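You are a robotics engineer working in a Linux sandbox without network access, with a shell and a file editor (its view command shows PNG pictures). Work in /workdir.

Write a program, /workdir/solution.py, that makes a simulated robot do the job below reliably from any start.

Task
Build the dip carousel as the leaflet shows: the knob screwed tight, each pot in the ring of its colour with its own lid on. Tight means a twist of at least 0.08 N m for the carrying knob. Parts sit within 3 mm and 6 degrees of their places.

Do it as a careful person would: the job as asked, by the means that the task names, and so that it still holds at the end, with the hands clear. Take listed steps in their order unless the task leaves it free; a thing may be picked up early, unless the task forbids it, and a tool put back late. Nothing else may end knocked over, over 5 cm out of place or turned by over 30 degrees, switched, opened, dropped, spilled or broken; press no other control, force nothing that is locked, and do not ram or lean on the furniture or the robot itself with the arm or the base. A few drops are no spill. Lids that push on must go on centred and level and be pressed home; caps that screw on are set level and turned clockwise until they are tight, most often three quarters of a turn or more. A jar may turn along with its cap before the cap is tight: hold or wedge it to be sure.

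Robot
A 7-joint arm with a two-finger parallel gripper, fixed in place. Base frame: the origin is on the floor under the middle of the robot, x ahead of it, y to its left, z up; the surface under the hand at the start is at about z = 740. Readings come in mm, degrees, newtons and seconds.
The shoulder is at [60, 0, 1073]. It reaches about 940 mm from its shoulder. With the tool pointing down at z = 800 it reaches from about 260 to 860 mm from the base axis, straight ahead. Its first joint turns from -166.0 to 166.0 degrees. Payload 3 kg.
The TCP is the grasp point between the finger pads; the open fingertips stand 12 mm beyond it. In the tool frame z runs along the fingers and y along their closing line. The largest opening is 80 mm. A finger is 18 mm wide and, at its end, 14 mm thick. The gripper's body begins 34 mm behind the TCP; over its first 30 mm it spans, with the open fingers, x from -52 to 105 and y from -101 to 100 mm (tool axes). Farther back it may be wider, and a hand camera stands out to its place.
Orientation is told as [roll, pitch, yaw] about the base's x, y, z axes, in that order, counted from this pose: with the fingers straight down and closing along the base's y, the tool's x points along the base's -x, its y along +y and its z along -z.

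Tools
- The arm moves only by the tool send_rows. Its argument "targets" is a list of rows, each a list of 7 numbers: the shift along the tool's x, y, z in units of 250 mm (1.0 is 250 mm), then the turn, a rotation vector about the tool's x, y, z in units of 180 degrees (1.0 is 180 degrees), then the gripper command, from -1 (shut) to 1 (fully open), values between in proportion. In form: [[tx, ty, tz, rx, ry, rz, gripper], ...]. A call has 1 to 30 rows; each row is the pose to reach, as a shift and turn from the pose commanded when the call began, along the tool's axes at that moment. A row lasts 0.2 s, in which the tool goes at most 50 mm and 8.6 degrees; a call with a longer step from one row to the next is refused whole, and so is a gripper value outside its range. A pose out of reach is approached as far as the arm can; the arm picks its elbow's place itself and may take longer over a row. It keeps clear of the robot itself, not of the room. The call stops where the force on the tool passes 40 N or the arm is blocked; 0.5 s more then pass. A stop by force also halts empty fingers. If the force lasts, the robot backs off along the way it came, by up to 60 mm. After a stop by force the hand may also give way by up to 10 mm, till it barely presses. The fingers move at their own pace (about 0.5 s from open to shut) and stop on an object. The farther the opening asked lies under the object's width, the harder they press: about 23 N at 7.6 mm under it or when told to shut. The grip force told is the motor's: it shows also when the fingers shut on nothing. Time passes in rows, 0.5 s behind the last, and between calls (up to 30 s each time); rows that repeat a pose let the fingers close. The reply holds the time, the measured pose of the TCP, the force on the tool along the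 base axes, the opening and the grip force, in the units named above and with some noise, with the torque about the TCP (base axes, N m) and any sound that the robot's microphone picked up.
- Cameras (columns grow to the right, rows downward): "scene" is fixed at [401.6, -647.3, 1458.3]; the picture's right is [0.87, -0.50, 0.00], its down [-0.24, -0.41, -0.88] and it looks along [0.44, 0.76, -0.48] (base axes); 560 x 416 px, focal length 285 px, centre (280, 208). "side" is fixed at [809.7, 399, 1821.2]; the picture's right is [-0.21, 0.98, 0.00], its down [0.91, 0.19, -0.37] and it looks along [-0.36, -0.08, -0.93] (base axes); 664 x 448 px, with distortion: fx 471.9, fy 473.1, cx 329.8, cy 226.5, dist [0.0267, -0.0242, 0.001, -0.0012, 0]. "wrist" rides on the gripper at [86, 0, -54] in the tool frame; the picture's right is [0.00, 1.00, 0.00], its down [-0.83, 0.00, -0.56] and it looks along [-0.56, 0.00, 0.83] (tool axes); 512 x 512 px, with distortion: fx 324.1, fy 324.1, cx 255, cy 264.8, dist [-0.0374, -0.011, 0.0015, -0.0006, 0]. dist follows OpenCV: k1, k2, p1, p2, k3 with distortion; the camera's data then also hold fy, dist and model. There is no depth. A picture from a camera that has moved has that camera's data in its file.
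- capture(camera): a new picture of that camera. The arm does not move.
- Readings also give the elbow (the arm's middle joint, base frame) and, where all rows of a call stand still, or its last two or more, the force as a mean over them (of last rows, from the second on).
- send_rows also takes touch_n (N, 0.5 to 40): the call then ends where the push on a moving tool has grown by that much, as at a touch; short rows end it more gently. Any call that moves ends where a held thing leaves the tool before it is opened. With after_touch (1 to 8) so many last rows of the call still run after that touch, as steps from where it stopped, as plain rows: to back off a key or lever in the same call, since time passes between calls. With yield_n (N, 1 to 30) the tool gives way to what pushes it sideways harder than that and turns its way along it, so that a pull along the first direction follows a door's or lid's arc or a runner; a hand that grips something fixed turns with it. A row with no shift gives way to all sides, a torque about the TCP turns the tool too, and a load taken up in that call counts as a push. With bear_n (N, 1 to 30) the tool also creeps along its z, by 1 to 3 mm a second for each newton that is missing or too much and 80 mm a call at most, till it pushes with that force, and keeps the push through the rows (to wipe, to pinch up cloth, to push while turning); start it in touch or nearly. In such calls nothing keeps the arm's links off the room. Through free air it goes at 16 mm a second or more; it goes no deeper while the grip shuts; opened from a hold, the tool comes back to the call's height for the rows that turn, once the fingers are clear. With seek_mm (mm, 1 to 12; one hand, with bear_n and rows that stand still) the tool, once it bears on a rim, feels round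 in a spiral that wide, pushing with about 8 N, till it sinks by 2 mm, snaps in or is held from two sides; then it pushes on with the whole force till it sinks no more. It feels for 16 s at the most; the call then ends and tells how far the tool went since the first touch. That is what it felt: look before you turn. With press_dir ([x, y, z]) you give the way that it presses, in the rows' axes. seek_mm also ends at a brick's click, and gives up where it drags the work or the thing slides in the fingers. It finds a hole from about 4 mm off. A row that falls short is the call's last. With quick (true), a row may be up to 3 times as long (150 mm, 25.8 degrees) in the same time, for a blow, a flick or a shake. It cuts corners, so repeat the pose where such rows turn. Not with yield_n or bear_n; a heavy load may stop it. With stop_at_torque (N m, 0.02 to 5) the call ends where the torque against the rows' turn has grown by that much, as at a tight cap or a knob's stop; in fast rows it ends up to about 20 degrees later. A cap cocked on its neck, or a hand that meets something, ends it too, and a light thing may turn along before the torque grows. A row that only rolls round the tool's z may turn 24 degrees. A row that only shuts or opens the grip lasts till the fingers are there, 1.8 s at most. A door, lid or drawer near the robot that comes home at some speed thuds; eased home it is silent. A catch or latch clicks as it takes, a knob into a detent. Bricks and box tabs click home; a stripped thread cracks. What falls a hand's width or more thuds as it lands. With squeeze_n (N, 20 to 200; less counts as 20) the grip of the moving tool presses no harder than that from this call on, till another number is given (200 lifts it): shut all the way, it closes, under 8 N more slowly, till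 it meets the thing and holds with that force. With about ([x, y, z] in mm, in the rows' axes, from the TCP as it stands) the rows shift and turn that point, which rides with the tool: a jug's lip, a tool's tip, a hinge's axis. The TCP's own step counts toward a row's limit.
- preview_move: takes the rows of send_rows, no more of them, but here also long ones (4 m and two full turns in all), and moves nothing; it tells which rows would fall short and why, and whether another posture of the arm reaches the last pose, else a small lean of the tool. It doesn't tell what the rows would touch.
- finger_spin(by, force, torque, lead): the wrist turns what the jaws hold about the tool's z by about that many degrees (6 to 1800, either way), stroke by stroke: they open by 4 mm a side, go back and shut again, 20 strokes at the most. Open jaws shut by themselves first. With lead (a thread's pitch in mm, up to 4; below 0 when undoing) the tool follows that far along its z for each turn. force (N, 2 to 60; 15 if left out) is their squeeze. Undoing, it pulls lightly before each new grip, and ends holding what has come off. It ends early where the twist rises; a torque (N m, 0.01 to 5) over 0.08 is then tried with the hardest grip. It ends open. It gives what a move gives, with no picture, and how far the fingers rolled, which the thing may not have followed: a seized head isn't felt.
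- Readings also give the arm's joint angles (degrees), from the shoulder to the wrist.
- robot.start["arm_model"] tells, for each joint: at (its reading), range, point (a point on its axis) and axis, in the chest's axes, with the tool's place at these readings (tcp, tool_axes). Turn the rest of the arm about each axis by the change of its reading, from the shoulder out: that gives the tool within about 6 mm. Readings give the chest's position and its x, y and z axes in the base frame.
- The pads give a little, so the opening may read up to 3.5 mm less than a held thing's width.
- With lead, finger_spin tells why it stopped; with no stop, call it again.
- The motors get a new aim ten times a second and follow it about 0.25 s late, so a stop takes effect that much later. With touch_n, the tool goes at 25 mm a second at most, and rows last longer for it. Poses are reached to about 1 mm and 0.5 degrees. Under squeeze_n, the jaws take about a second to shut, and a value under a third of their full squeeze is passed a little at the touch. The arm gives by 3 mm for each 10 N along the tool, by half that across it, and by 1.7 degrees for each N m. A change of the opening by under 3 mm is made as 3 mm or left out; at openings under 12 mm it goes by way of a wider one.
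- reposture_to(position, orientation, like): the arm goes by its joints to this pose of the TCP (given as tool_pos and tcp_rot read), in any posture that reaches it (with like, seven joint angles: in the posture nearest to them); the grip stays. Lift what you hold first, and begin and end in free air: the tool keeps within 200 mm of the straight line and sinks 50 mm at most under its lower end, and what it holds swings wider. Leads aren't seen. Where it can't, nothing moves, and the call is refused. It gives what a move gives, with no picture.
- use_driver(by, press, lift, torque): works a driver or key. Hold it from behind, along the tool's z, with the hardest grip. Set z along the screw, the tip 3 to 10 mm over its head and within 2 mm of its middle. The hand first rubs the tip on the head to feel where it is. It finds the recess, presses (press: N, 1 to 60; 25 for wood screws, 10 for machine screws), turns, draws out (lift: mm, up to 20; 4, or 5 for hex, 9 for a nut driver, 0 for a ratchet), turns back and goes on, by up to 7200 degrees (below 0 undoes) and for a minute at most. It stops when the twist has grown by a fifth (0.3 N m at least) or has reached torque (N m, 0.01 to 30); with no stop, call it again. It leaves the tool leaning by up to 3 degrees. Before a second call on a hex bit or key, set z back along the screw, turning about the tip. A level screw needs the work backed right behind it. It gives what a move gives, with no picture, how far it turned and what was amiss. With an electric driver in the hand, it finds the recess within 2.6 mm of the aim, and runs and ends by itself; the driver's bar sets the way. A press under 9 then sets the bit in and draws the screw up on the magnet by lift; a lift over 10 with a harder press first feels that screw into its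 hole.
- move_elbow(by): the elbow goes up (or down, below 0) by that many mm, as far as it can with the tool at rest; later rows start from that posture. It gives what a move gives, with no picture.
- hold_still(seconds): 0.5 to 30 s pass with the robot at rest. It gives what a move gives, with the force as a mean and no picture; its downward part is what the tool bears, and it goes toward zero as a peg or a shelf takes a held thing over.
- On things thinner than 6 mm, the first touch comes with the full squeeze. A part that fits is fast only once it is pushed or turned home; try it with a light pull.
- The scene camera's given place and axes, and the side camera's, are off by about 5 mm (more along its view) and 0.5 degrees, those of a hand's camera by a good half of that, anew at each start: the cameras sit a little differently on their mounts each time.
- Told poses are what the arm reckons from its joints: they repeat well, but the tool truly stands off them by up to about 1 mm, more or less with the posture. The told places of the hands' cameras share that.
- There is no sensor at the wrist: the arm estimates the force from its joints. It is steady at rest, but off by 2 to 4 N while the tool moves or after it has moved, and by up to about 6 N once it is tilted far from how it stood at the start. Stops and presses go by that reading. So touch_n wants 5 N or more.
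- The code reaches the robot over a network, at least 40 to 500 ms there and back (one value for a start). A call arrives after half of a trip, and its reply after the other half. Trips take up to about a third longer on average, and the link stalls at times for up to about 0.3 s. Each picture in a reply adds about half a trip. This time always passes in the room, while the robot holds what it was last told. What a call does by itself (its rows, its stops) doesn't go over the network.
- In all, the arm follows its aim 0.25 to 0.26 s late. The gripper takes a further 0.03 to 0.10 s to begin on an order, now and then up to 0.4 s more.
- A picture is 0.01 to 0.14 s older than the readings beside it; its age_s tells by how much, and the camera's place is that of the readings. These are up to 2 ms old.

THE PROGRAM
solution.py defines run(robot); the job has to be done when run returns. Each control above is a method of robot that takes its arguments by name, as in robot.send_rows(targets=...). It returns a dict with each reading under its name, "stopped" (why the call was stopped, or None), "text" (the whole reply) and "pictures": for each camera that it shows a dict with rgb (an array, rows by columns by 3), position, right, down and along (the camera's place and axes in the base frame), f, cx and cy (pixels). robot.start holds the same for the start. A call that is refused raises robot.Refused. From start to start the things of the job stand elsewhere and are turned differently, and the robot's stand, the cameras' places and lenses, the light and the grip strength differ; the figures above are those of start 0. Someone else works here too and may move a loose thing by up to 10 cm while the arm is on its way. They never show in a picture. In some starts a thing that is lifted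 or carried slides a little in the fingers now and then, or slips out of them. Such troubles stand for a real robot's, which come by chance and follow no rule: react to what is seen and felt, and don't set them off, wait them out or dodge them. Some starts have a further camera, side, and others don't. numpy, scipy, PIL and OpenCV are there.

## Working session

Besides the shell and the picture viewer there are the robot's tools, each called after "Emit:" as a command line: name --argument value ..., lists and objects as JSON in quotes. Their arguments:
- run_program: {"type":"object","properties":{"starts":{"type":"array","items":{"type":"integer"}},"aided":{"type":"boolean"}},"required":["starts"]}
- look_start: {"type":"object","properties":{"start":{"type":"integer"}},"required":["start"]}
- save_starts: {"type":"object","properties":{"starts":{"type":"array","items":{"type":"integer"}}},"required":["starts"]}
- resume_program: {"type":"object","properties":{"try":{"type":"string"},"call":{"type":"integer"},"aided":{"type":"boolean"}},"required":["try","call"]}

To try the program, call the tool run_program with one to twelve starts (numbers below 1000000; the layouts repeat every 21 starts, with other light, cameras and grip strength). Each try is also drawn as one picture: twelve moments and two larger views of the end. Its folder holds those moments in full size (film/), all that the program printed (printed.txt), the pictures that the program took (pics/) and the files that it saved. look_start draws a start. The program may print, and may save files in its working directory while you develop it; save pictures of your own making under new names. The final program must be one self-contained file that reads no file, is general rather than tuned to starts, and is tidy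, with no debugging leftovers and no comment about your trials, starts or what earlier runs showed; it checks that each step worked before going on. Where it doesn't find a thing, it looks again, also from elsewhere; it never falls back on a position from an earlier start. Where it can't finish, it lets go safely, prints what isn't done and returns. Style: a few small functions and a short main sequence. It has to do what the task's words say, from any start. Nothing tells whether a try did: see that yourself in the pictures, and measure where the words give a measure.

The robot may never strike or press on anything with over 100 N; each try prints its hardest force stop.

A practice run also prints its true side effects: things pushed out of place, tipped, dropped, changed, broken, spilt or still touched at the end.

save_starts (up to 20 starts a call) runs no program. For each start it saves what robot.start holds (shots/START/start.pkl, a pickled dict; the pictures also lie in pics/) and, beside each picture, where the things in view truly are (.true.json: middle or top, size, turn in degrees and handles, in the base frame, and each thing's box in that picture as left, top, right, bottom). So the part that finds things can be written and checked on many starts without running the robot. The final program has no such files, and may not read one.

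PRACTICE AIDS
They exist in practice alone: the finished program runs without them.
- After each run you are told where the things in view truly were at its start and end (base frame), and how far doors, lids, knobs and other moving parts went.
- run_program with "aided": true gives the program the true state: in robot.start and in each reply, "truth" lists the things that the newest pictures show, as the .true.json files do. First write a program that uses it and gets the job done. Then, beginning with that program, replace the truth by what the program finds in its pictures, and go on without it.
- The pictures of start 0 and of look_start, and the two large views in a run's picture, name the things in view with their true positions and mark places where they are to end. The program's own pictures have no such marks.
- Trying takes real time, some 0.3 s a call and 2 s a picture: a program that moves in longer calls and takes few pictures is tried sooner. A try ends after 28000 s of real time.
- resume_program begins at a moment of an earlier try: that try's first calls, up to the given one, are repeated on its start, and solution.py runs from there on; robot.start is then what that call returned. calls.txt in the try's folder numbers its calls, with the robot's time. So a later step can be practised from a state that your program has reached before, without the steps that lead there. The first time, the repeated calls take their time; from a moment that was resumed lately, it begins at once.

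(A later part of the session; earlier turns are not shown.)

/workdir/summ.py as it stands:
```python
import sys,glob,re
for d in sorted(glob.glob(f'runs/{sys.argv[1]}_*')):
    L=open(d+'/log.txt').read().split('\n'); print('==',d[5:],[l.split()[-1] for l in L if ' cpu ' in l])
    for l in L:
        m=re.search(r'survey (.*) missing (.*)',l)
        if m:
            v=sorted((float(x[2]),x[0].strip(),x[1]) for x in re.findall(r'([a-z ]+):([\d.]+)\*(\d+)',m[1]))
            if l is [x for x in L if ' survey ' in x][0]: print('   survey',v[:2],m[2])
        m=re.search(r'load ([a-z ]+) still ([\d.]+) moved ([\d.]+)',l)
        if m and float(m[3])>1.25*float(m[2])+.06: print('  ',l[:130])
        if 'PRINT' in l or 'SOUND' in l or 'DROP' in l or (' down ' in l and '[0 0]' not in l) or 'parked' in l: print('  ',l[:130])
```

Emit:
run_program --starts '[65,75,76,77,78,79,80,81,82,83]' --aided true

```text
start 65: the program ran to its end; ended at 1191 s after 409 calls; force stops 0; side effects: none; picture: runs/022_start65/film.png
truly, at the start (base frame, mm): bearing ring middle [398.0, 140.0, 747.0], turned -50.0 degrees; carousel turntable middle [134.0, 642.0, 753.0], turned 34.0 degrees; spacer tube middle [156.0, 337.0, 765.0], turned -54.0 degrees; garnish dish middle [319.0, 532.0, 747.0], turned -79.0 degrees; red dip pot middle [708.0, 116.0, 762.0], turned 100.0 degrees; red pot lid middle [343.0, 223.0, 755.0], turned 15.0 degrees; yellow dip pot middle [742.0, 336.0, 762.0], turned -108.0 degrees; yellow pot lid middle [221.0, 271.0, 755.0], turned -81.0 degrees; green dip pot middle [531.0, 339.0, 762.0], turned -39.0 degrees; green pot lid middle [557.0, 117.0, 755.0], turned 111.0 degrees; blue dip pot middle [481.0, 283.0, 762.0],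 turned 137.0 degrees; blue pot lid middle [621.0, 197.0, 755.0], turned -26.0 degrees; purple dip pot middle [819.0, 269.0, 762.0], turned 116.0 degrees; purple pot lid middle [474.0, 35.0, 755.0], turned 165.0 degrees; carrying knob middle [345.0, 105.0, 756.0], turned 122.0 degrees; wheel knob middle [675.0, 11.0, 751.0], turned -45.0 degrees
truly, at the end (base frame, mm): bearing ring middle [396.0, 382.0, 773.0], turned -10.0 degrees; carousel turntable middle [396.0, 382.0, 793.0], turned -5.0 degrees; spacer tube middle [396.0, 382.0, 831.0], turned -52.0 degrees; garnish dish middle [396.0, 382.0, 863.0], turned 42.0 degrees; red dip pot middle [390.0, 312.0, 812.0], turned -99.0 degrees; red pot lid middle [390.0, 313.0, 842.0], turned -114.0 degrees; yellow dip pot middle [460.0, 354.0, 812.0], turned -57.0 degrees; yellow pot lid middle [460.0, 355.0, 842.0], turned -158.0 degrees; green dip pot middle [442.0, 435.0, 812.0], turned 22.0 degrees; green pot lid middle [443.0, 435.0, 842.0], turned 127.0 degrees; blue dip pot middle [359.0, 441.0, 812.0], turned -22.0 degrees; blue pot lid middle [359.0, 441.0, 842.0], turned 15.0 degrees; purple dip pot middle [328.0, 365.0, 812.0], turned 66.0 degrees; purple pot lid middle [328.0, 364.0, 842.0], turned -85.0 degrees; carrying knob middle [396.0, 382.0, 881.0], turned -48.0 degrees; marble carousel foot middle [396.0, 382.0, 806.0], turned -45.0 degrees
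the jaws did not close on the yellow lid
The carousel is built.

start 75: the program ran to its end; ended at 1143 s after 400 calls; force stops 0; side effects: none; picture: runs/022_start75/film.png
truly, at the start (base frame, mm): bearing ring middle [449.0, 463.0, 747.0], turned 136.0 degrees; carousel turntable middle [659.0, 588.0, 753.0], turned -60.0 degrees; spacer tube middle [414.0, 393.0, 765.0], turned 77.0 degrees; garnish dish middle [448.0, 593.0, 747.0], turned 97.0 degrees; red dip pot middle [887.0, 66.0, 762.0], turned -16.0 degrees; red pot lid middle [508.0, 56.0, 755.0], turned -30.0 degrees; yellow dip pot middle [637.0, 35.0, 762.0], turned 0.0 degrees; yellow pot lid middle [489.0, 324.0, 755.0], turned -111.0 degrees; green dip pot middle [737.0, 174.0, 762.0], turned 15.0 degrees; green pot lid middle [479.0, 190.0, 755.0], turned 56.0 degrees; blue dip pot middle [728.0, -61.0, 762.0], turned 33.0 degrees; blue pot lid middle [587.0, -64.0, 755.0], turned -179.0 degrees; purple dip pot middle [725.0, 90.0, 762.0], turned -78.0 degrees; purple pot lid middle [626.0, 170.0, 755.0], turned -157.0 degrees; carrying knob middle [411.0, 105.0, 756.0], turned 173.0 degrees; wheel knob middle [585.0, -120.0, 751.0], turned -90.0 degrees
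truly, at the end (base frame, mm): bearing ring middle [651.0, 340.0, 773.0], turned 116.0 degrees; carousel turntable middle [650.0, 340.0, 793.0], turned -60.0 degrees; spacer tube middle [650.0, 340.0, 831.0], turned 57.0 degrees; garnish dish middle [650.0, 340.0, 863.0], turned 67.0 degrees; red dip pot middle [590.0, 304.0, 812.0], turned 5.0 degrees; red pot lid middle [590.0, 305.0, 842.0], turned 101.0 degrees; yellow dip pot middle [665.0, 271.0, 812.0], turned 27.0 degrees; yellow pot lid middle [664.0, 272.0, 842.0], turned 170.0 degrees; green dip pot middle [719.0, 333.0, 812.0], turned 175.0 degrees; green pot lid middle [719.0, 333.0, 842.0], turned -54.0 degrees; blue dip pot middle [679.0, 404.0, 812.0], turned 93.0 degrees; blue pot lid middle [679.0, 404.0, 842.0], turned -130.0 degrees; purple dip pot middle [598.0, 387.0, 812.0], turned -158.0 degrees; purple pot lid middle [598.0, 387.0, 842.0], turned -108.0 degrees; carrying knob middle [650.0, 340.0, 881.0], turned -58.0 degrees; marble carousel foot middle [650.0, 340.0, 806.0], turned -90.0 degrees
the yellow pot is not where it was
The carousel is built.

start 76: the program ran to its end; ended at 1244 s after 420 calls; force stops 0; side effects: none; picture: runs/022_start76/film.png
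truly, at the start (base frame, mm): bearing ring middle [508.0, 508.0, 747.0], turned -157.0 degrees; carousel turntable middle [681.0, 553.0, 753.0], turned 103.0 degrees; spacer tube middle [536.0, 361.0, 765.0], turned 97.0 degrees; garnish dish middle [493.0, 714.0, 747.0], turned 25.0 degrees; red dip pot middle [764.0, -131.0, 762.0], turned 108.0 degrees; red pot lid middle [822.0, 9.0, 755.0], turned -72.0 degrees; yellow dip pot middle [784.0, 88.0, 762.0], turned -175.0 degrees; yellow pot lid middle [526.0, 297.0, 755.0], turned -61.0 degrees; green dip pot middle [666.0, 24.0, 762.0], turned -161.0 degrees; green pot lid middle [493.0, 167.0, 755.0], turned 105.0 degrees; blue dip pot middle [558.0, 54.0, 762.0], turned -164.0 degrees; blue pot lid middle [525.0, -65.0, 755.0], turned -171.0 degrees; purple dip pot middle [638.0, -107.0, 762.0], turned -101.0 degrees; purple pot lid middle [695.0, 102.0, 755.0], turned -109.0 degrees; carrying knob middle [604.0, 136.0, 756.0], turned -21.0 degrees
truly, at the end (base frame, mm): bearing ring middle [700.0, 291.0, 773.0], turned -178.0 degrees; carousel turntable middle [700.0, 290.0, 793.0], turned 86.0 degrees; spacer tube middle [700.0, 290.0, 831.0], turned 87.0 degrees; garnish dish middle [700.0, 290.0, 863.0], turned -5.0 degrees; red dip pot middle [770.0, 285.0, 812.0], turned 108.0 degrees; red pot lid middle [770.0, 285.0, 842.0], turned -132.0 degrees; yellow dip pot middle [727.0, 354.0, 812.0], turned 63.0 degrees; yellow pot lid middle [727.0, 353.0, 842.0], turned -1.0 degrees; green dip pot middle [647.0, 335.0, 812.0], turned -40.0 degrees; green pot lid middle [648.0, 336.0, 842.0], turned 145.0 degrees; blue dip pot middle [641.0, 254.0, 812.0], turned 176.0 degrees; blue pot lid middle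 [640.0, 254.0, 842.0], turned -140.0 degrees; purple dip pot middle [716.0, 221.0, 812.0], turned -51.0 degrees; purple pot lid middle [716.0, 222.0, 842.0], turned 160.0 degrees; carrying knob middle [700.0, 290.0, 881.0], turned -75.0 degrees; marble carousel foot middle [700.0, 290.0, 806.0], turned -90.0 degrees
the hand met something on its way to the yellow pot
The carousel is built.

start 77: the program ran to its end; ended at 1114 s after 362 calls; force stops 0; side effects: none; picture: runs/022_start77/film.png
truly, at the start (base frame, mm): bearing ring middle [533.0, 385.0, 747.0], turned 123.0 degrees; carousel turntable middle [740.0, 475.0, 753.0], turned -50.0 degrees; spacer tube middle [543.0, 452.0, 765.0], turned -70.0 degrees; garnish dish middle [515.0, 641.0, 747.0], turned 81.0 degrees; red dip pot middle [834.0, -117.0, 762.0], turned 179.0 degrees; red pot lid middle [621.0, 151.0, 755.0], turned -93.0 degrees; yellow dip pot middle [797.0, 94.0, 762.0], turned -70.0 degrees; yellow pot lid middle [543.0, 297.0, 755.0], turned 114.0 degrees; green dip pot middle [921.0, -51.0, 762.0], turned -50.0 degrees; green pot lid middle [533.0, 186.0, 755.0], turned -175.0 degrees; blue dip pot middle [563.0, -71.0, 762.0], turned -140.0 degrees; blue pot lid middle [575.0, 28.0, 755.0], turned -66.0 degrees; purple dip pot middle [653.0, -7.0, 762.0], turned 100.0 degrees; purple pot lid middle [763.0, -41.0, 755.0], turned 165.0 degrees; carrying knob middle [513.0, 513.0, 756.0], turned 157.0 degrees; marble carousel foot middle [750.0, 240.0, 806.0], turned -90.0 degrees
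truly, at the end (base frame, mm): bearing ring middle [750.0, 240.0, 773.0], turned 143.0 degrees; carousel turntable middle [750.0, 241.0, 793.0], turned -41.0 degrees; spacer tube middle [750.0, 240.0, 831.0], turned -101.0 degrees; garnish dish middle [750.0, 240.0, 863.0], turned 40.0 degrees; red dip pot middle [703.0, 189.0, 812.0], turned -164.0 degrees; red pot lid middle [703.0, 190.0, 842.0], turned 36.0 degrees; yellow dip pot middle [784.0, 180.0, 812.0], turned 119.0 degrees; yellow pot lid middle [784.0, 181.0, 842.0], turned 4.0 degrees; green dip pot middle [818.0, 255.0, 812.0], turned -12.0 degrees; green pot lid middle [818.0, 255.0, 842.0], turned 104.0 degrees; blue dip pot middle [757.0, 310.0, 812.0], turned -61.0 degrees; blue pot lid middle [757.0, 310.0, 842.0], turned -56.0 degrees; purple dip pot middle [685.0, 269.0, 812.0], turned 20.0 degrees; purple pot lid middle [686.0, 268.0, 842.0], turned -115.0 degrees; carrying knob middle [750.0, 240.0, 881.0], turned -69.0 degrees; marble carousel foot middle [750.0, 240.0, 806.0], turned -90.0 degrees
The carousel is built.

start 78: the program ran to its end; ended at 1012 s after 356 calls; force stops 0; side effects: none; picture: runs/022_start78/film.png
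truly, at the start (base frame, mm): bearing ring middle [559.0, 439.0, 747.0], turned -20.0 degrees; carousel turntable middle [592.0, 618.0, 753.0], turned 97.0 degrees; spacer tube middle [648.0, 434.0, 765.0], turned 39.0 degrees; garnish dish middle [417.0, 595.0, 747.0], turned -66.0 degrees; red dip pot middle [680.0, -69.0, 762.0], turned 178.0 degrees; red pot lid middle [440.0, 299.0, 755.0], turned -109.0 degrees; yellow dip pot middle [641.0, -176.0, 762.0], turned 163.0 degrees; yellow pot lid middle [425.0, 406.0, 755.0], turned 75.0 degrees; green dip pot middle [581.0, -98.0, 762.0], turned -107.0 degrees; green pot lid middle [465.0, 165.0, 755.0], turned -73.0 degrees; blue dip pot middle [573.0, 66.0, 762.0], turned -44.0 degrees; blue pot lid middle [681.0, 63.0, 755.0], turned 111.0 degrees; purple dip pot middle [779.0, -106.0, 762.0], turned -77.0 degrees; purple pot lid middle [457.0, -99.0, 755.0], turned 41.0 degrees; carrying knob middle [401.0, 496.0, 756.0], turned 19.0 degrees; wheel knob middle [535.0, -220.0, 751.0], turned -90.0 degrees
truly, at the end (base frame, mm): bearing ring middle [600.0, 240.0, 773.0], turned -69.0 degrees; carousel turntable middle [600.0, 240.0, 793.0], turned 70.0 degrees; spacer tube middle [600.0, 240.0, 831.0], turned -10.0 degrees; garnish dish middle [600.0, 240.0, 863.0], turned -95.0 degrees; red dip pot middle [665.0, 216.0, 812.0], turned 158.0 degrees; red pot lid middle [665.0, 217.0, 842.0], turned -60.0 degrees; yellow dip pot middle [642.0, 296.0, 812.0], turned 153.0 degrees; yellow pot lid middle [642.0, 295.0, 842.0], turned 15.0 degrees; green dip pot middle [561.0, 298.0, 812.0], turned 14.0 degrees; green pot lid middle [561.0, 297.0, 842.0], turned -23.0 degrees; blue dip pot middle [533.0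, 220.0, 812.0], turned -84.0 degrees; blue pot lid middle [534.0, 220.0, 842.0], turned -69.0 degrees; purple dip pot middle [598.0, 170.0, 812.0], turned -16.0 degrees; purple pot lid middle [598.0, 170.0, 842.0], turned 61.0 degrees; carrying knob middle [600.0, 240.0, 881.0], turned -59.0 degrees; marble carousel foot middle [600.0, 240.0, 806.0], turned -90.0 degrees
The carousel is built.

start 79: the program ran to its end; ended at 1660 s after 584 calls; force stops 0; side effects: none; picture: runs/022_start79/film.png
truly, at the start (base frame, mm): bearing ring middle [541.0, 471.0, 747.0], turned 7.0 degrees; carousel turntable middle [702.0, 585.0, 753.0], turned -177.0 degrees; spacer tube middle [775.0, 443.0, 765.0], turned -122.0 degrees; garnish dish middle [514.0, 664.0, 747.0], turned 77.0 degrees; red dip pot middle [832.0, 41.0, 762.0], turned -86.0 degrees; red pot lid middle [594.0, 112.0, 755.0], turned 100.0 degrees; yellow dip pot middle [684.0, 119.0, 762.0], turned 130.0 degrees; yellow pot lid middle [563.0, 257.0, 755.0], turned 22.0 degrees; green dip pot middle [952.0, -6.0, 762.0], turned 20.0 degrees; green pot lid middle [499.0, 133.0, 755.0], turned 171.0 degrees; blue dip pot middle [748.0, -91.0, 762.0], turned 48.0 degrees; blue pot lid middle [484.0, 53.0, 755.0], turned 54.0 degrees; purple dip pot middle [590.0, -67.0, 762.0], turned -130.0 degrees; purple pot lid middle [707.0, -2.0, 755.0], turned -31.0 degrees; carrying knob middle [576.0, 354.0, 756.0], turned 179.0 degrees; marble carousel foot middle [700.0, 290.0, 806.0], turned -90.0 degrees
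truly, at the end (base frame, mm): bearing ring middle [701.0, 290.0, 773.0], turned -13.0 degrees; carousel turntable middle [700.0, 290.0, 793.0], turned 53.0 degrees; spacer tube middle [700.0, 290.0, 831.0], turned 109.0 degrees; garnish dish middle [700.0, 290.0, 863.0], turned 78.0 degrees; red dip pot middle [756.0, 249.0, 812.0], turned -146.0 degrees; red pot lid middle [756.0, 249.0, 842.0], turned 11.0 degrees; yellow dip pot middle [757.0, 331.0, 812.0], turned 71.0 degrees; yellow pot lid middle [756.0, 331.0, 842.0], turned 42.0 degrees; green dip pot middle [679.0, 358.0, 812.0], turned -29.0 degrees; green pot lid middle [679.0, 357.0, 842.0], turned -170.0 degrees; blue dip pot middle [630.0, 291.0, 812.0], turned -142.0 degrees; blue pot lid middle [630.0, 291.0, 842.0], turned 154.0 degrees; purple dip pot middle [678.0, 223.0, 812.0], turned -130.0 degrees; purple pot lid middle [678.0, 223.0, 842.0], turned 40.0 degrees; carrying knob middle [700.0, 290.0, 881.0], turned -43.0 degrees; marble carousel foot middle [700.0, 290.0, 806.0], turned -90.0 degrees
there is no room to take the green pot
there is no room to take the green pot
there is no room to take the green pot
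there is no room to take the green pot
The carousel is built.

start 80: the program ran to its end; ended at 1099 s after 400 calls; force stops 0; side effects: none; picture: runs/022_start80/film.png
truly, at the start (base frame, mm): bearing ring middle [408.0, 323.0, 747.0], turned -171.0 degrees; carousel turntable middle [590.0, 525.0, 753.0], turned -50.0 degrees; spacer tube middle [470.0, 753.0, 765.0], turned 116.0 degrees; garnish dish middle [397.0, 537.0, 747.0], turned -89.0 degrees; red dip pot middle [734.0, -136.0, 762.0], turned -31.0 degrees; red pot lid middle [441.0, 23.0, 755.0], turned 92.0 degrees; yellow dip pot middle [487.0, -89.0, 762.0], turned 119.0 degrees; yellow pot lid middle [651.0, 108.0, 755.0], turned 11.0 degrees; green dip pot middle [611.0, 16.0, 762.0], turned -168.0 degrees; green pot lid middle [462.0, 245.0, 755.0], turned 26.0 degrees; blue dip pot middle [573.0, -77.0, 762.0], turned -2.0 degrees; blue pot lid middle [526.0, 145.0, 755.0], turned 50.0 degrees; purple dip pot middle [708.0, 2.0, 762.0], turned 72.0 degrees; purple pot lid middle [518.0, 47.0, 755.0], turned 143.0 degrees; carrying knob middle [400.0, 137.0, 756.0], turned -39.0 degrees; wheel knob middle [535.0, -170.0, 751.0], turned -90.0 degrees
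truly, at the end (base frame, mm): bearing ring middle [600.0, 290.0, 773.0], turned 169.0 degrees; carousel turntable middle [600.0, 290.0, 793.0], turned -48.0 degrees; spacer tube middle [600.0, 290.0, 831.0], turned 115.0 degrees; garnish dish middle [600.0, 290.0, 863.0], turned -120.0 degrees; red dip pot middle [549.0, 244.0, 812.0], turned 129.0 degrees; red pot lid middle [548.0, 244.0, 842.0], turned 122.0 degrees; yellow dip pot middle [629.0, 227.0, 812.0], turned 79.0 degrees; yellow pot lid middle [629.0, 226.0, 842.0], turned -79.0 degrees; green dip pot middle [671.0, 297.0, 812.0], turned -179.0 degrees; green pot lid middle [671.0, 297.0, 842.0], turned 26.0 degrees; blue dip pot middle [616.0, 359.0, 812.0], turned 68.0 degrees; blue pot lid middle [617.0, 358.0, 842.0], turned 39.0 degrees; purple dip pot middle [539.0, 325.0, 812.0], turned 2.0 degrees; purple pot lid middle [540.0, 325.0, 842.0], turned -147.0 degrees; carrying knob middle [600.0, 290.0, 881.0], turned -61.0 degrees; marble carousel foot middle [600.0, 290.0, 806.0], turned -90.0 degrees
the turntable is not where it was
The carousel is built.

start 81: the program ran to its end; ended at 949 s after 358 calls; force stops 0; side effects: none; picture: runs/022_start81/film.png
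truly, at the start (base frame, mm): bearing ring middle [512.0, 440.0, 747.0], turned 55.0 degrees; carousel turntable middle [704.0, 537.0, 753.0], turned -14.0 degrees; spacer tube middle [453.0, 297.0, 765.0], turned 52.0 degrees; garnish dish middle [515.0, 695.0, 747.0], turned -93.0 degrees; red dip pot middle [745.0, 55.0, 762.0], turned -92.0 degrees; red pot lid middle [624.0, 139.0, 755.0], turned 170.0 degrees; yellow dip pot middle [719.0, -157.0, 762.0], turned 176.0 degrees; yellow pot lid middle [521.0, 286.0, 755.0], turned -53.0 degrees; green dip pot middle [747.0, -37.0, 762.0], turned -92.0 degrees; green pot lid middle [739.0, 151.0, 755.0], turned -111.0 degrees; blue dip pot middle [852.0, -18.0, 762.0], turned 135.0 degrees; blue pot lid middle [634.0, 44.0, 755.0], turned -173.0 degrees; purple dip pot middle [799.0, -157.0, 762.0], turned 48.0 degrees; purple pot lid middle [528.0, 81.0, 755.0], turned -92.0 degrees; carrying knob middle [535.0, 586.0, 756.0], turned -85.0 degrees; wheel knob middle [635.0, -170.0, 751.0], turned -90.0 degrees
truly, at the end (base frame, mm): bearing ring middle [701.0, 291.0, 773.0], turned -4.0 degrees; carousel turntable middle [700.0, 291.0, 793.0], turned -14.0 degrees; spacer tube middle [700.0, 290.0, 831.0], turned 42.0 degrees; garnish dish middle [700.0, 290.0, 863.0], turned -93.0 degrees; red dip pot middle [683.0, 223.0, 812.0], turned -105.0 degrees; red pot lid middle [683.0, 223.0, 842.0], turned 40.0 degrees; yellow dip pot middle [759.0, 253.0, 812.0], turned 126.0 degrees; yellow pot lid middle [759.0, 254.0, 842.0], turned -93.0 degrees; green dip pot middle [753.0, 336.0, 812.0], turned -122.0 degrees; green pot lid middle [753.0, 336.0, 842.0], turned 170.0 degrees; blue dip pot middle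 [673.0, 356.0, 812.0], turned 65.0 degrees; blue pot lid middle [673.0, 356.0, 842.0], turned -143.0 degrees; purple dip pot middle [630.0, 286.0, 812.0], turned 28.0 degrees; purple pot lid middle [631.0, 286.0, 842.0], turned 9.0 degrees; carrying knob middle [700.0, 290.0, 881.0], turned -85.0 degrees; marble carousel foot middle [700.0, 290.0, 806.0], turned -90.0 degrees
The carousel is built.

start 82: the program ran to its end; ended at 977 s after 354 calls; force stops 0; side effects: none; picture: runs/022_start82/film.png
truly, at the start (base frame, mm): bearing ring middle [352.0, 372.0, 747.0], turned 78.0 degrees; carousel turntable middle [541.0, 438.0, 753.0], turned -54.0 degrees; spacer tube middle [357.0, 487.0, 765.0], turned -134.0 degrees; garnish dish middle [431.0, 669.0, 747.0], turned 123.0 degrees; red dip pot middle [560.0, -219.0, 762.0], turned -96.0 degrees; red pot lid middle [431.0, -141.0, 755.0], turned -8.0 degrees; yellow dip pot middle [516.0, -62.0, 762.0], turned 104.0 degrees; yellow pot lid middle [446.0, 40.0, 755.0], turned 102.0 degrees; green dip pot middle [317.0, 118.0, 762.0], turned 8.0 degrees; green pot lid middle [531.0, -140.0, 755.0], turned 3.0 degrees; blue dip pot middle [609.0, -72.0, 762.0], turned -14.0 degrees; blue pot lid middle [391.0, -49.0, 755.0], turned -113.0 degrees; purple dip pot middle [779.0, -74.0, 762.0], turned 9.0 degrees; purple pot lid middle [625.0, 48.0, 755.0], turned -61.0 degrees; carrying knob middle [327.0, 227.0, 756.0], turned -33.0 degrees; wheel knob middle [485.0, -270.0, 751.0], turned -90.0 degrees
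truly, at the end (base frame, mm): bearing ring middle [550.0, 190.0, 773.0], turned 48.0 degrees; carousel turntable middle [551.0, 190.0, 793.0], turned -74.0 degrees; spacer tube middle [550.0, 190.0, 831.0], turned -164.0 degrees; garnish dish middle [550.0, 190.0, 863.0], turned 83.0 degrees; red dip pot middle [483.0, 170.0, 812.0], turned 24.0 degrees; red pot lid middle [484.0, 171.0, 842.0], turned 133.0 degrees; yellow dip pot middle [547.0, 120.0, 812.0], turned 3.0 degrees; yellow pot lid middle [548.0, 120.0, 842.0], turned 101.0 degrees; green dip pot middle [616.0, 166.0, 812.0], turned -33.0 degrees; green pot lid middle [617.0, 166.0, 842.0], turned -88.0 degrees; blue dip pot middle [593.0, 245.0, 812.0], turned 35.0 degrees; blue pot lid middle [593.0, 245.0, 842.0], turned -53.0 degrees; purple dip pot middle [511.0, 247.0, 812.0], turned -101.0 degrees; purple pot lid middle [510.0, 247.0, 842.0], turned -122.0 degrees; carrying knob middle [550.0, 190.0, 881.0], turned -69.0 degrees; marble carousel foot middle [550.0, 190.0, 806.0], turned -90.0 degrees
The carousel is built.

start 83: the program ran to its end; ended at 1250 s after 465 calls; force stops 1, the hardest at 40 N; side effects: none; picture: runs/022_start83/film.png
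truly, at the start (base frame, mm): bearing ring middle [443.0, 427.0, 747.0], turned -25.0 degrees; carousel turntable middle [607.0, 580.0, 753.0], turned 93.0 degrees; spacer tube middle [377.0, 468.0, 765.0], turned -94.0 degrees; garnish dish middle [414.0, 728.0, 747.0], turned 43.0 degrees; red dip pot middle [474.0, 2.0, 762.0], turned -115.0 degrees; red pot lid middle [559.0, -8.0, 755.0], turned 12.0 degrees; yellow dip pot middle [851.0, -19.0, 762.0], turned -173.0 degrees; yellow pot lid middle [446.0, 287.0, 755.0], turned 4.0 degrees; green dip pot middle [720.0, 170.0, 762.0], turned 93.0 degrees; green pot lid middle [472.0, 196.0, 755.0], turned 88.0 degrees; blue dip pot middle [555.0, 111.0, 762.0], turned -177.0 degrees; blue pot lid middle [486.0, 86.0, 755.0], turned -96.0 degrees; purple dip pot middle [647.0, 77.0, 762.0], turned -22.0 degrees; purple pot lid middle [405.0, 85.0, 755.0], turned -133.0 degrees; carrying knob middle [644.0, 419.0, 756.0], turned -110.0 degrees
truly, at the end (base frame, mm): bearing ring middle [600.0, 290.0, 773.0], turned -56.0 degrees; carousel turntable middle [600.0, 290.0, 793.0], turned -28.0 degrees; spacer tube middle [600.0, 290.0, 831.0], turned 156.0 degrees; garnish dish middle [600.0, 290.0, 863.0], turned 53.0 degrees; red dip pot middle [568.0, 230.0, 812.0], turned 65.0 degrees; red pot lid middle [569.0, 230.0, 842.0], turned -178.0 degrees; yellow dip pot middle [649.0, 239.0, 812.0], turned -73.0 degrees; yellow pot lid middle [649.0, 240.0, 842.0], turned -18.0 degrees; green dip pot middle [663.0, 321.0, 812.0], turned -48.0 degrees; green pot lid middle [662.0, 322.0, 842.0], turned 27.0 degrees; blue dip pot middle [590.0, 359.0, 812.0], turned -107.0 degrees; blue pot lid middle [591.0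, 358.0, 842.0], turned -86.0 degrees; purple dip pot middle [531.0, 302.0, 812.0], turned -101.0 degrees; purple pot lid middle [532.0, 302.0, 842.0], turned -43.0 degrees; carrying knob middle [600.0, 290.0, 881.0], turned -74.0 degrees; marble carousel foot middle [600.0, 290.0, 806.0], turned -90.0 degrees
the turntable is not where it was
the turntable is not where it was
the arm did not get to its pose (stopped in row 7: the force on the tool passed its limit at 40 N (the readings are from after the stop); the commanded pose is now the measured one)
The carousel is built.
```

```bash
cd /workdir && python summ.py 022 2>&1 | head -120; wc -l src/*.py
```

```text
== 022_start65 ['174.07']
   survey [(73.0, 'knob', '0.44'), (130.0, 'purple lid', '0.57')] set()
   #279 p70 t881 PRINT the jaws did not close on the yellow lid
   #409 p111 t1191 PRINT The carousel is built.
== 022_start75 ['164.98']
   survey [(81.0, 'knob', '0.44'), (149.0, 'green lid', '0.51')] set()
   #185 p50 t612 PRINT the yellow pot is not where it was
   #400 p111 t1142 PRINT The carousel is built.
== 022_start76 ['179.48']
   survey [(194.0, 'knob', '0.51'), (228.0, 'green lid', '0.59')] set()
   #74 p29 t178    load turntable still 0.31 moved 0.50 [0.13 0.06 -0.14] 0.34 TRUE [1.27 -0.17 0.07] 0
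   #132 p40 t343 parked [492.47 440.24 756.00] 90.00 0 [1.28 0.53 0.20]
   #198 p51 t674 PRINT the hand met something on its way to the yellow pot
   #420 p112 t1244 PRINT The carousel is built.
== 022_start77 ['148.10']
   survey [(47.0, 'knob', '0.37'), (93.0, 'spacer', '0.47')] set()
   #210 p54 t714 parked [514.76 511.10 762.00] 0.00 -29.80 [-0.39 -0.66 -1.10]
   #362 p88 t1113 PRINT The carousel is built.
== 022_start78 ['146.57']
   survey [(84.0, 'knob', '0.43'), (162.0, 'purple lid', '0.63')] set()
   #76 p29 t168    load turntable still 0.18 moved 0.54 [-0.71 0.26 -0.05] -0.09 TRUE [-0.70 0.00 0.70] 0
   #356 p87 t1011 PRINT The carousel is built.
== 022_start79 ['233.73']
   survey [(218.0, 'knob', '0.49'), (225.0, 'spacer', '0.63')] set()
   #140 p40 t381 parked [506.73 397.08 756.00] 90.00 14.90 [0.18 0.12 -0.10]
   #216 p54 t733 PRINT there is no room to take the green pot
   #265 p77 t849 PRINT there is no room to take the green pot
   #319 p100 t987 PRINT there is no room to take the green pot
   #380 p123 t1135 PRINT there is no room to take the green pot
   #584 p180 t1660 PRINT The carousel is built.
== 022_start80 ['165.60']
   survey [(106.0, 'knob', '0.48'), (129.0, 'spacer', '0.64')] set()
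   #69 p28 t151 PRINT the turntable is not where it was
   #126 p53 t269    load turntable still 0.25 moved 0.51 [-0.70 0.14 -0.07] 0.79 TRUE [0.10 0.21 -0.75] 0
   #144 p57 t324    load spacer still 0.21 moved 0.54 [1.19 0.07 -1.71] 0.32 TRUE [0.26 0.51 -1.99] 0
   #400 p111 t1099 PRINT The carousel is built.
== 022_start81 ['141.66']
   survey [(134.0, 'knob', '0.53'), (261.0, 'purple lid', '0.60')] set()
   #59 p25 t119    load bearing still 0.28 moved 0.68 [-0.12 0.08 5.16] 0.23 TRUE [-0.24 -0.02 5.90] 0
   #133 p40 t297 parked [527.25 435.62 756.00] 90.00 0.00 [-0.46 -0.20 0.10]
   #358 p88 t948 PRINT The carousel is built.
== 022_start82 ['156.47']
   survey [(182.0, 'knob', '0.54'), (209.0, 'spacer', '0.70')] set()
   #354 p87 t977 PRINT The carousel is built.
== 022_start83 ['213.85']
   survey [(116.0, 'red pot', '0.50'), (168.0, 'purple lid', '0.55')] set()
   #69 p28 t149 PRINT the turntable is not where it was
   #120 p52 t256 PRINT the turntable is not where it was
   #235 p88 t537 parked [442.76 426.60 756.00] 90.00 5.10 [0.74 1.00 0.10]
   #298 p98 t844 PRINT the arm did not get to its pose (stopped in row 7: the force on the tool passed its limit at 40 N (the reading
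   #465 p136 t1250 PRINT The carousel is built.
   54 src/10_head.py
  160 src/20_arm.py
  196 src/30_parts.py
  342 src/40_vision.py
   49 src/50_room.py
  223 src/55_plan.py
  527 src/60_job.py
 1551 total
```

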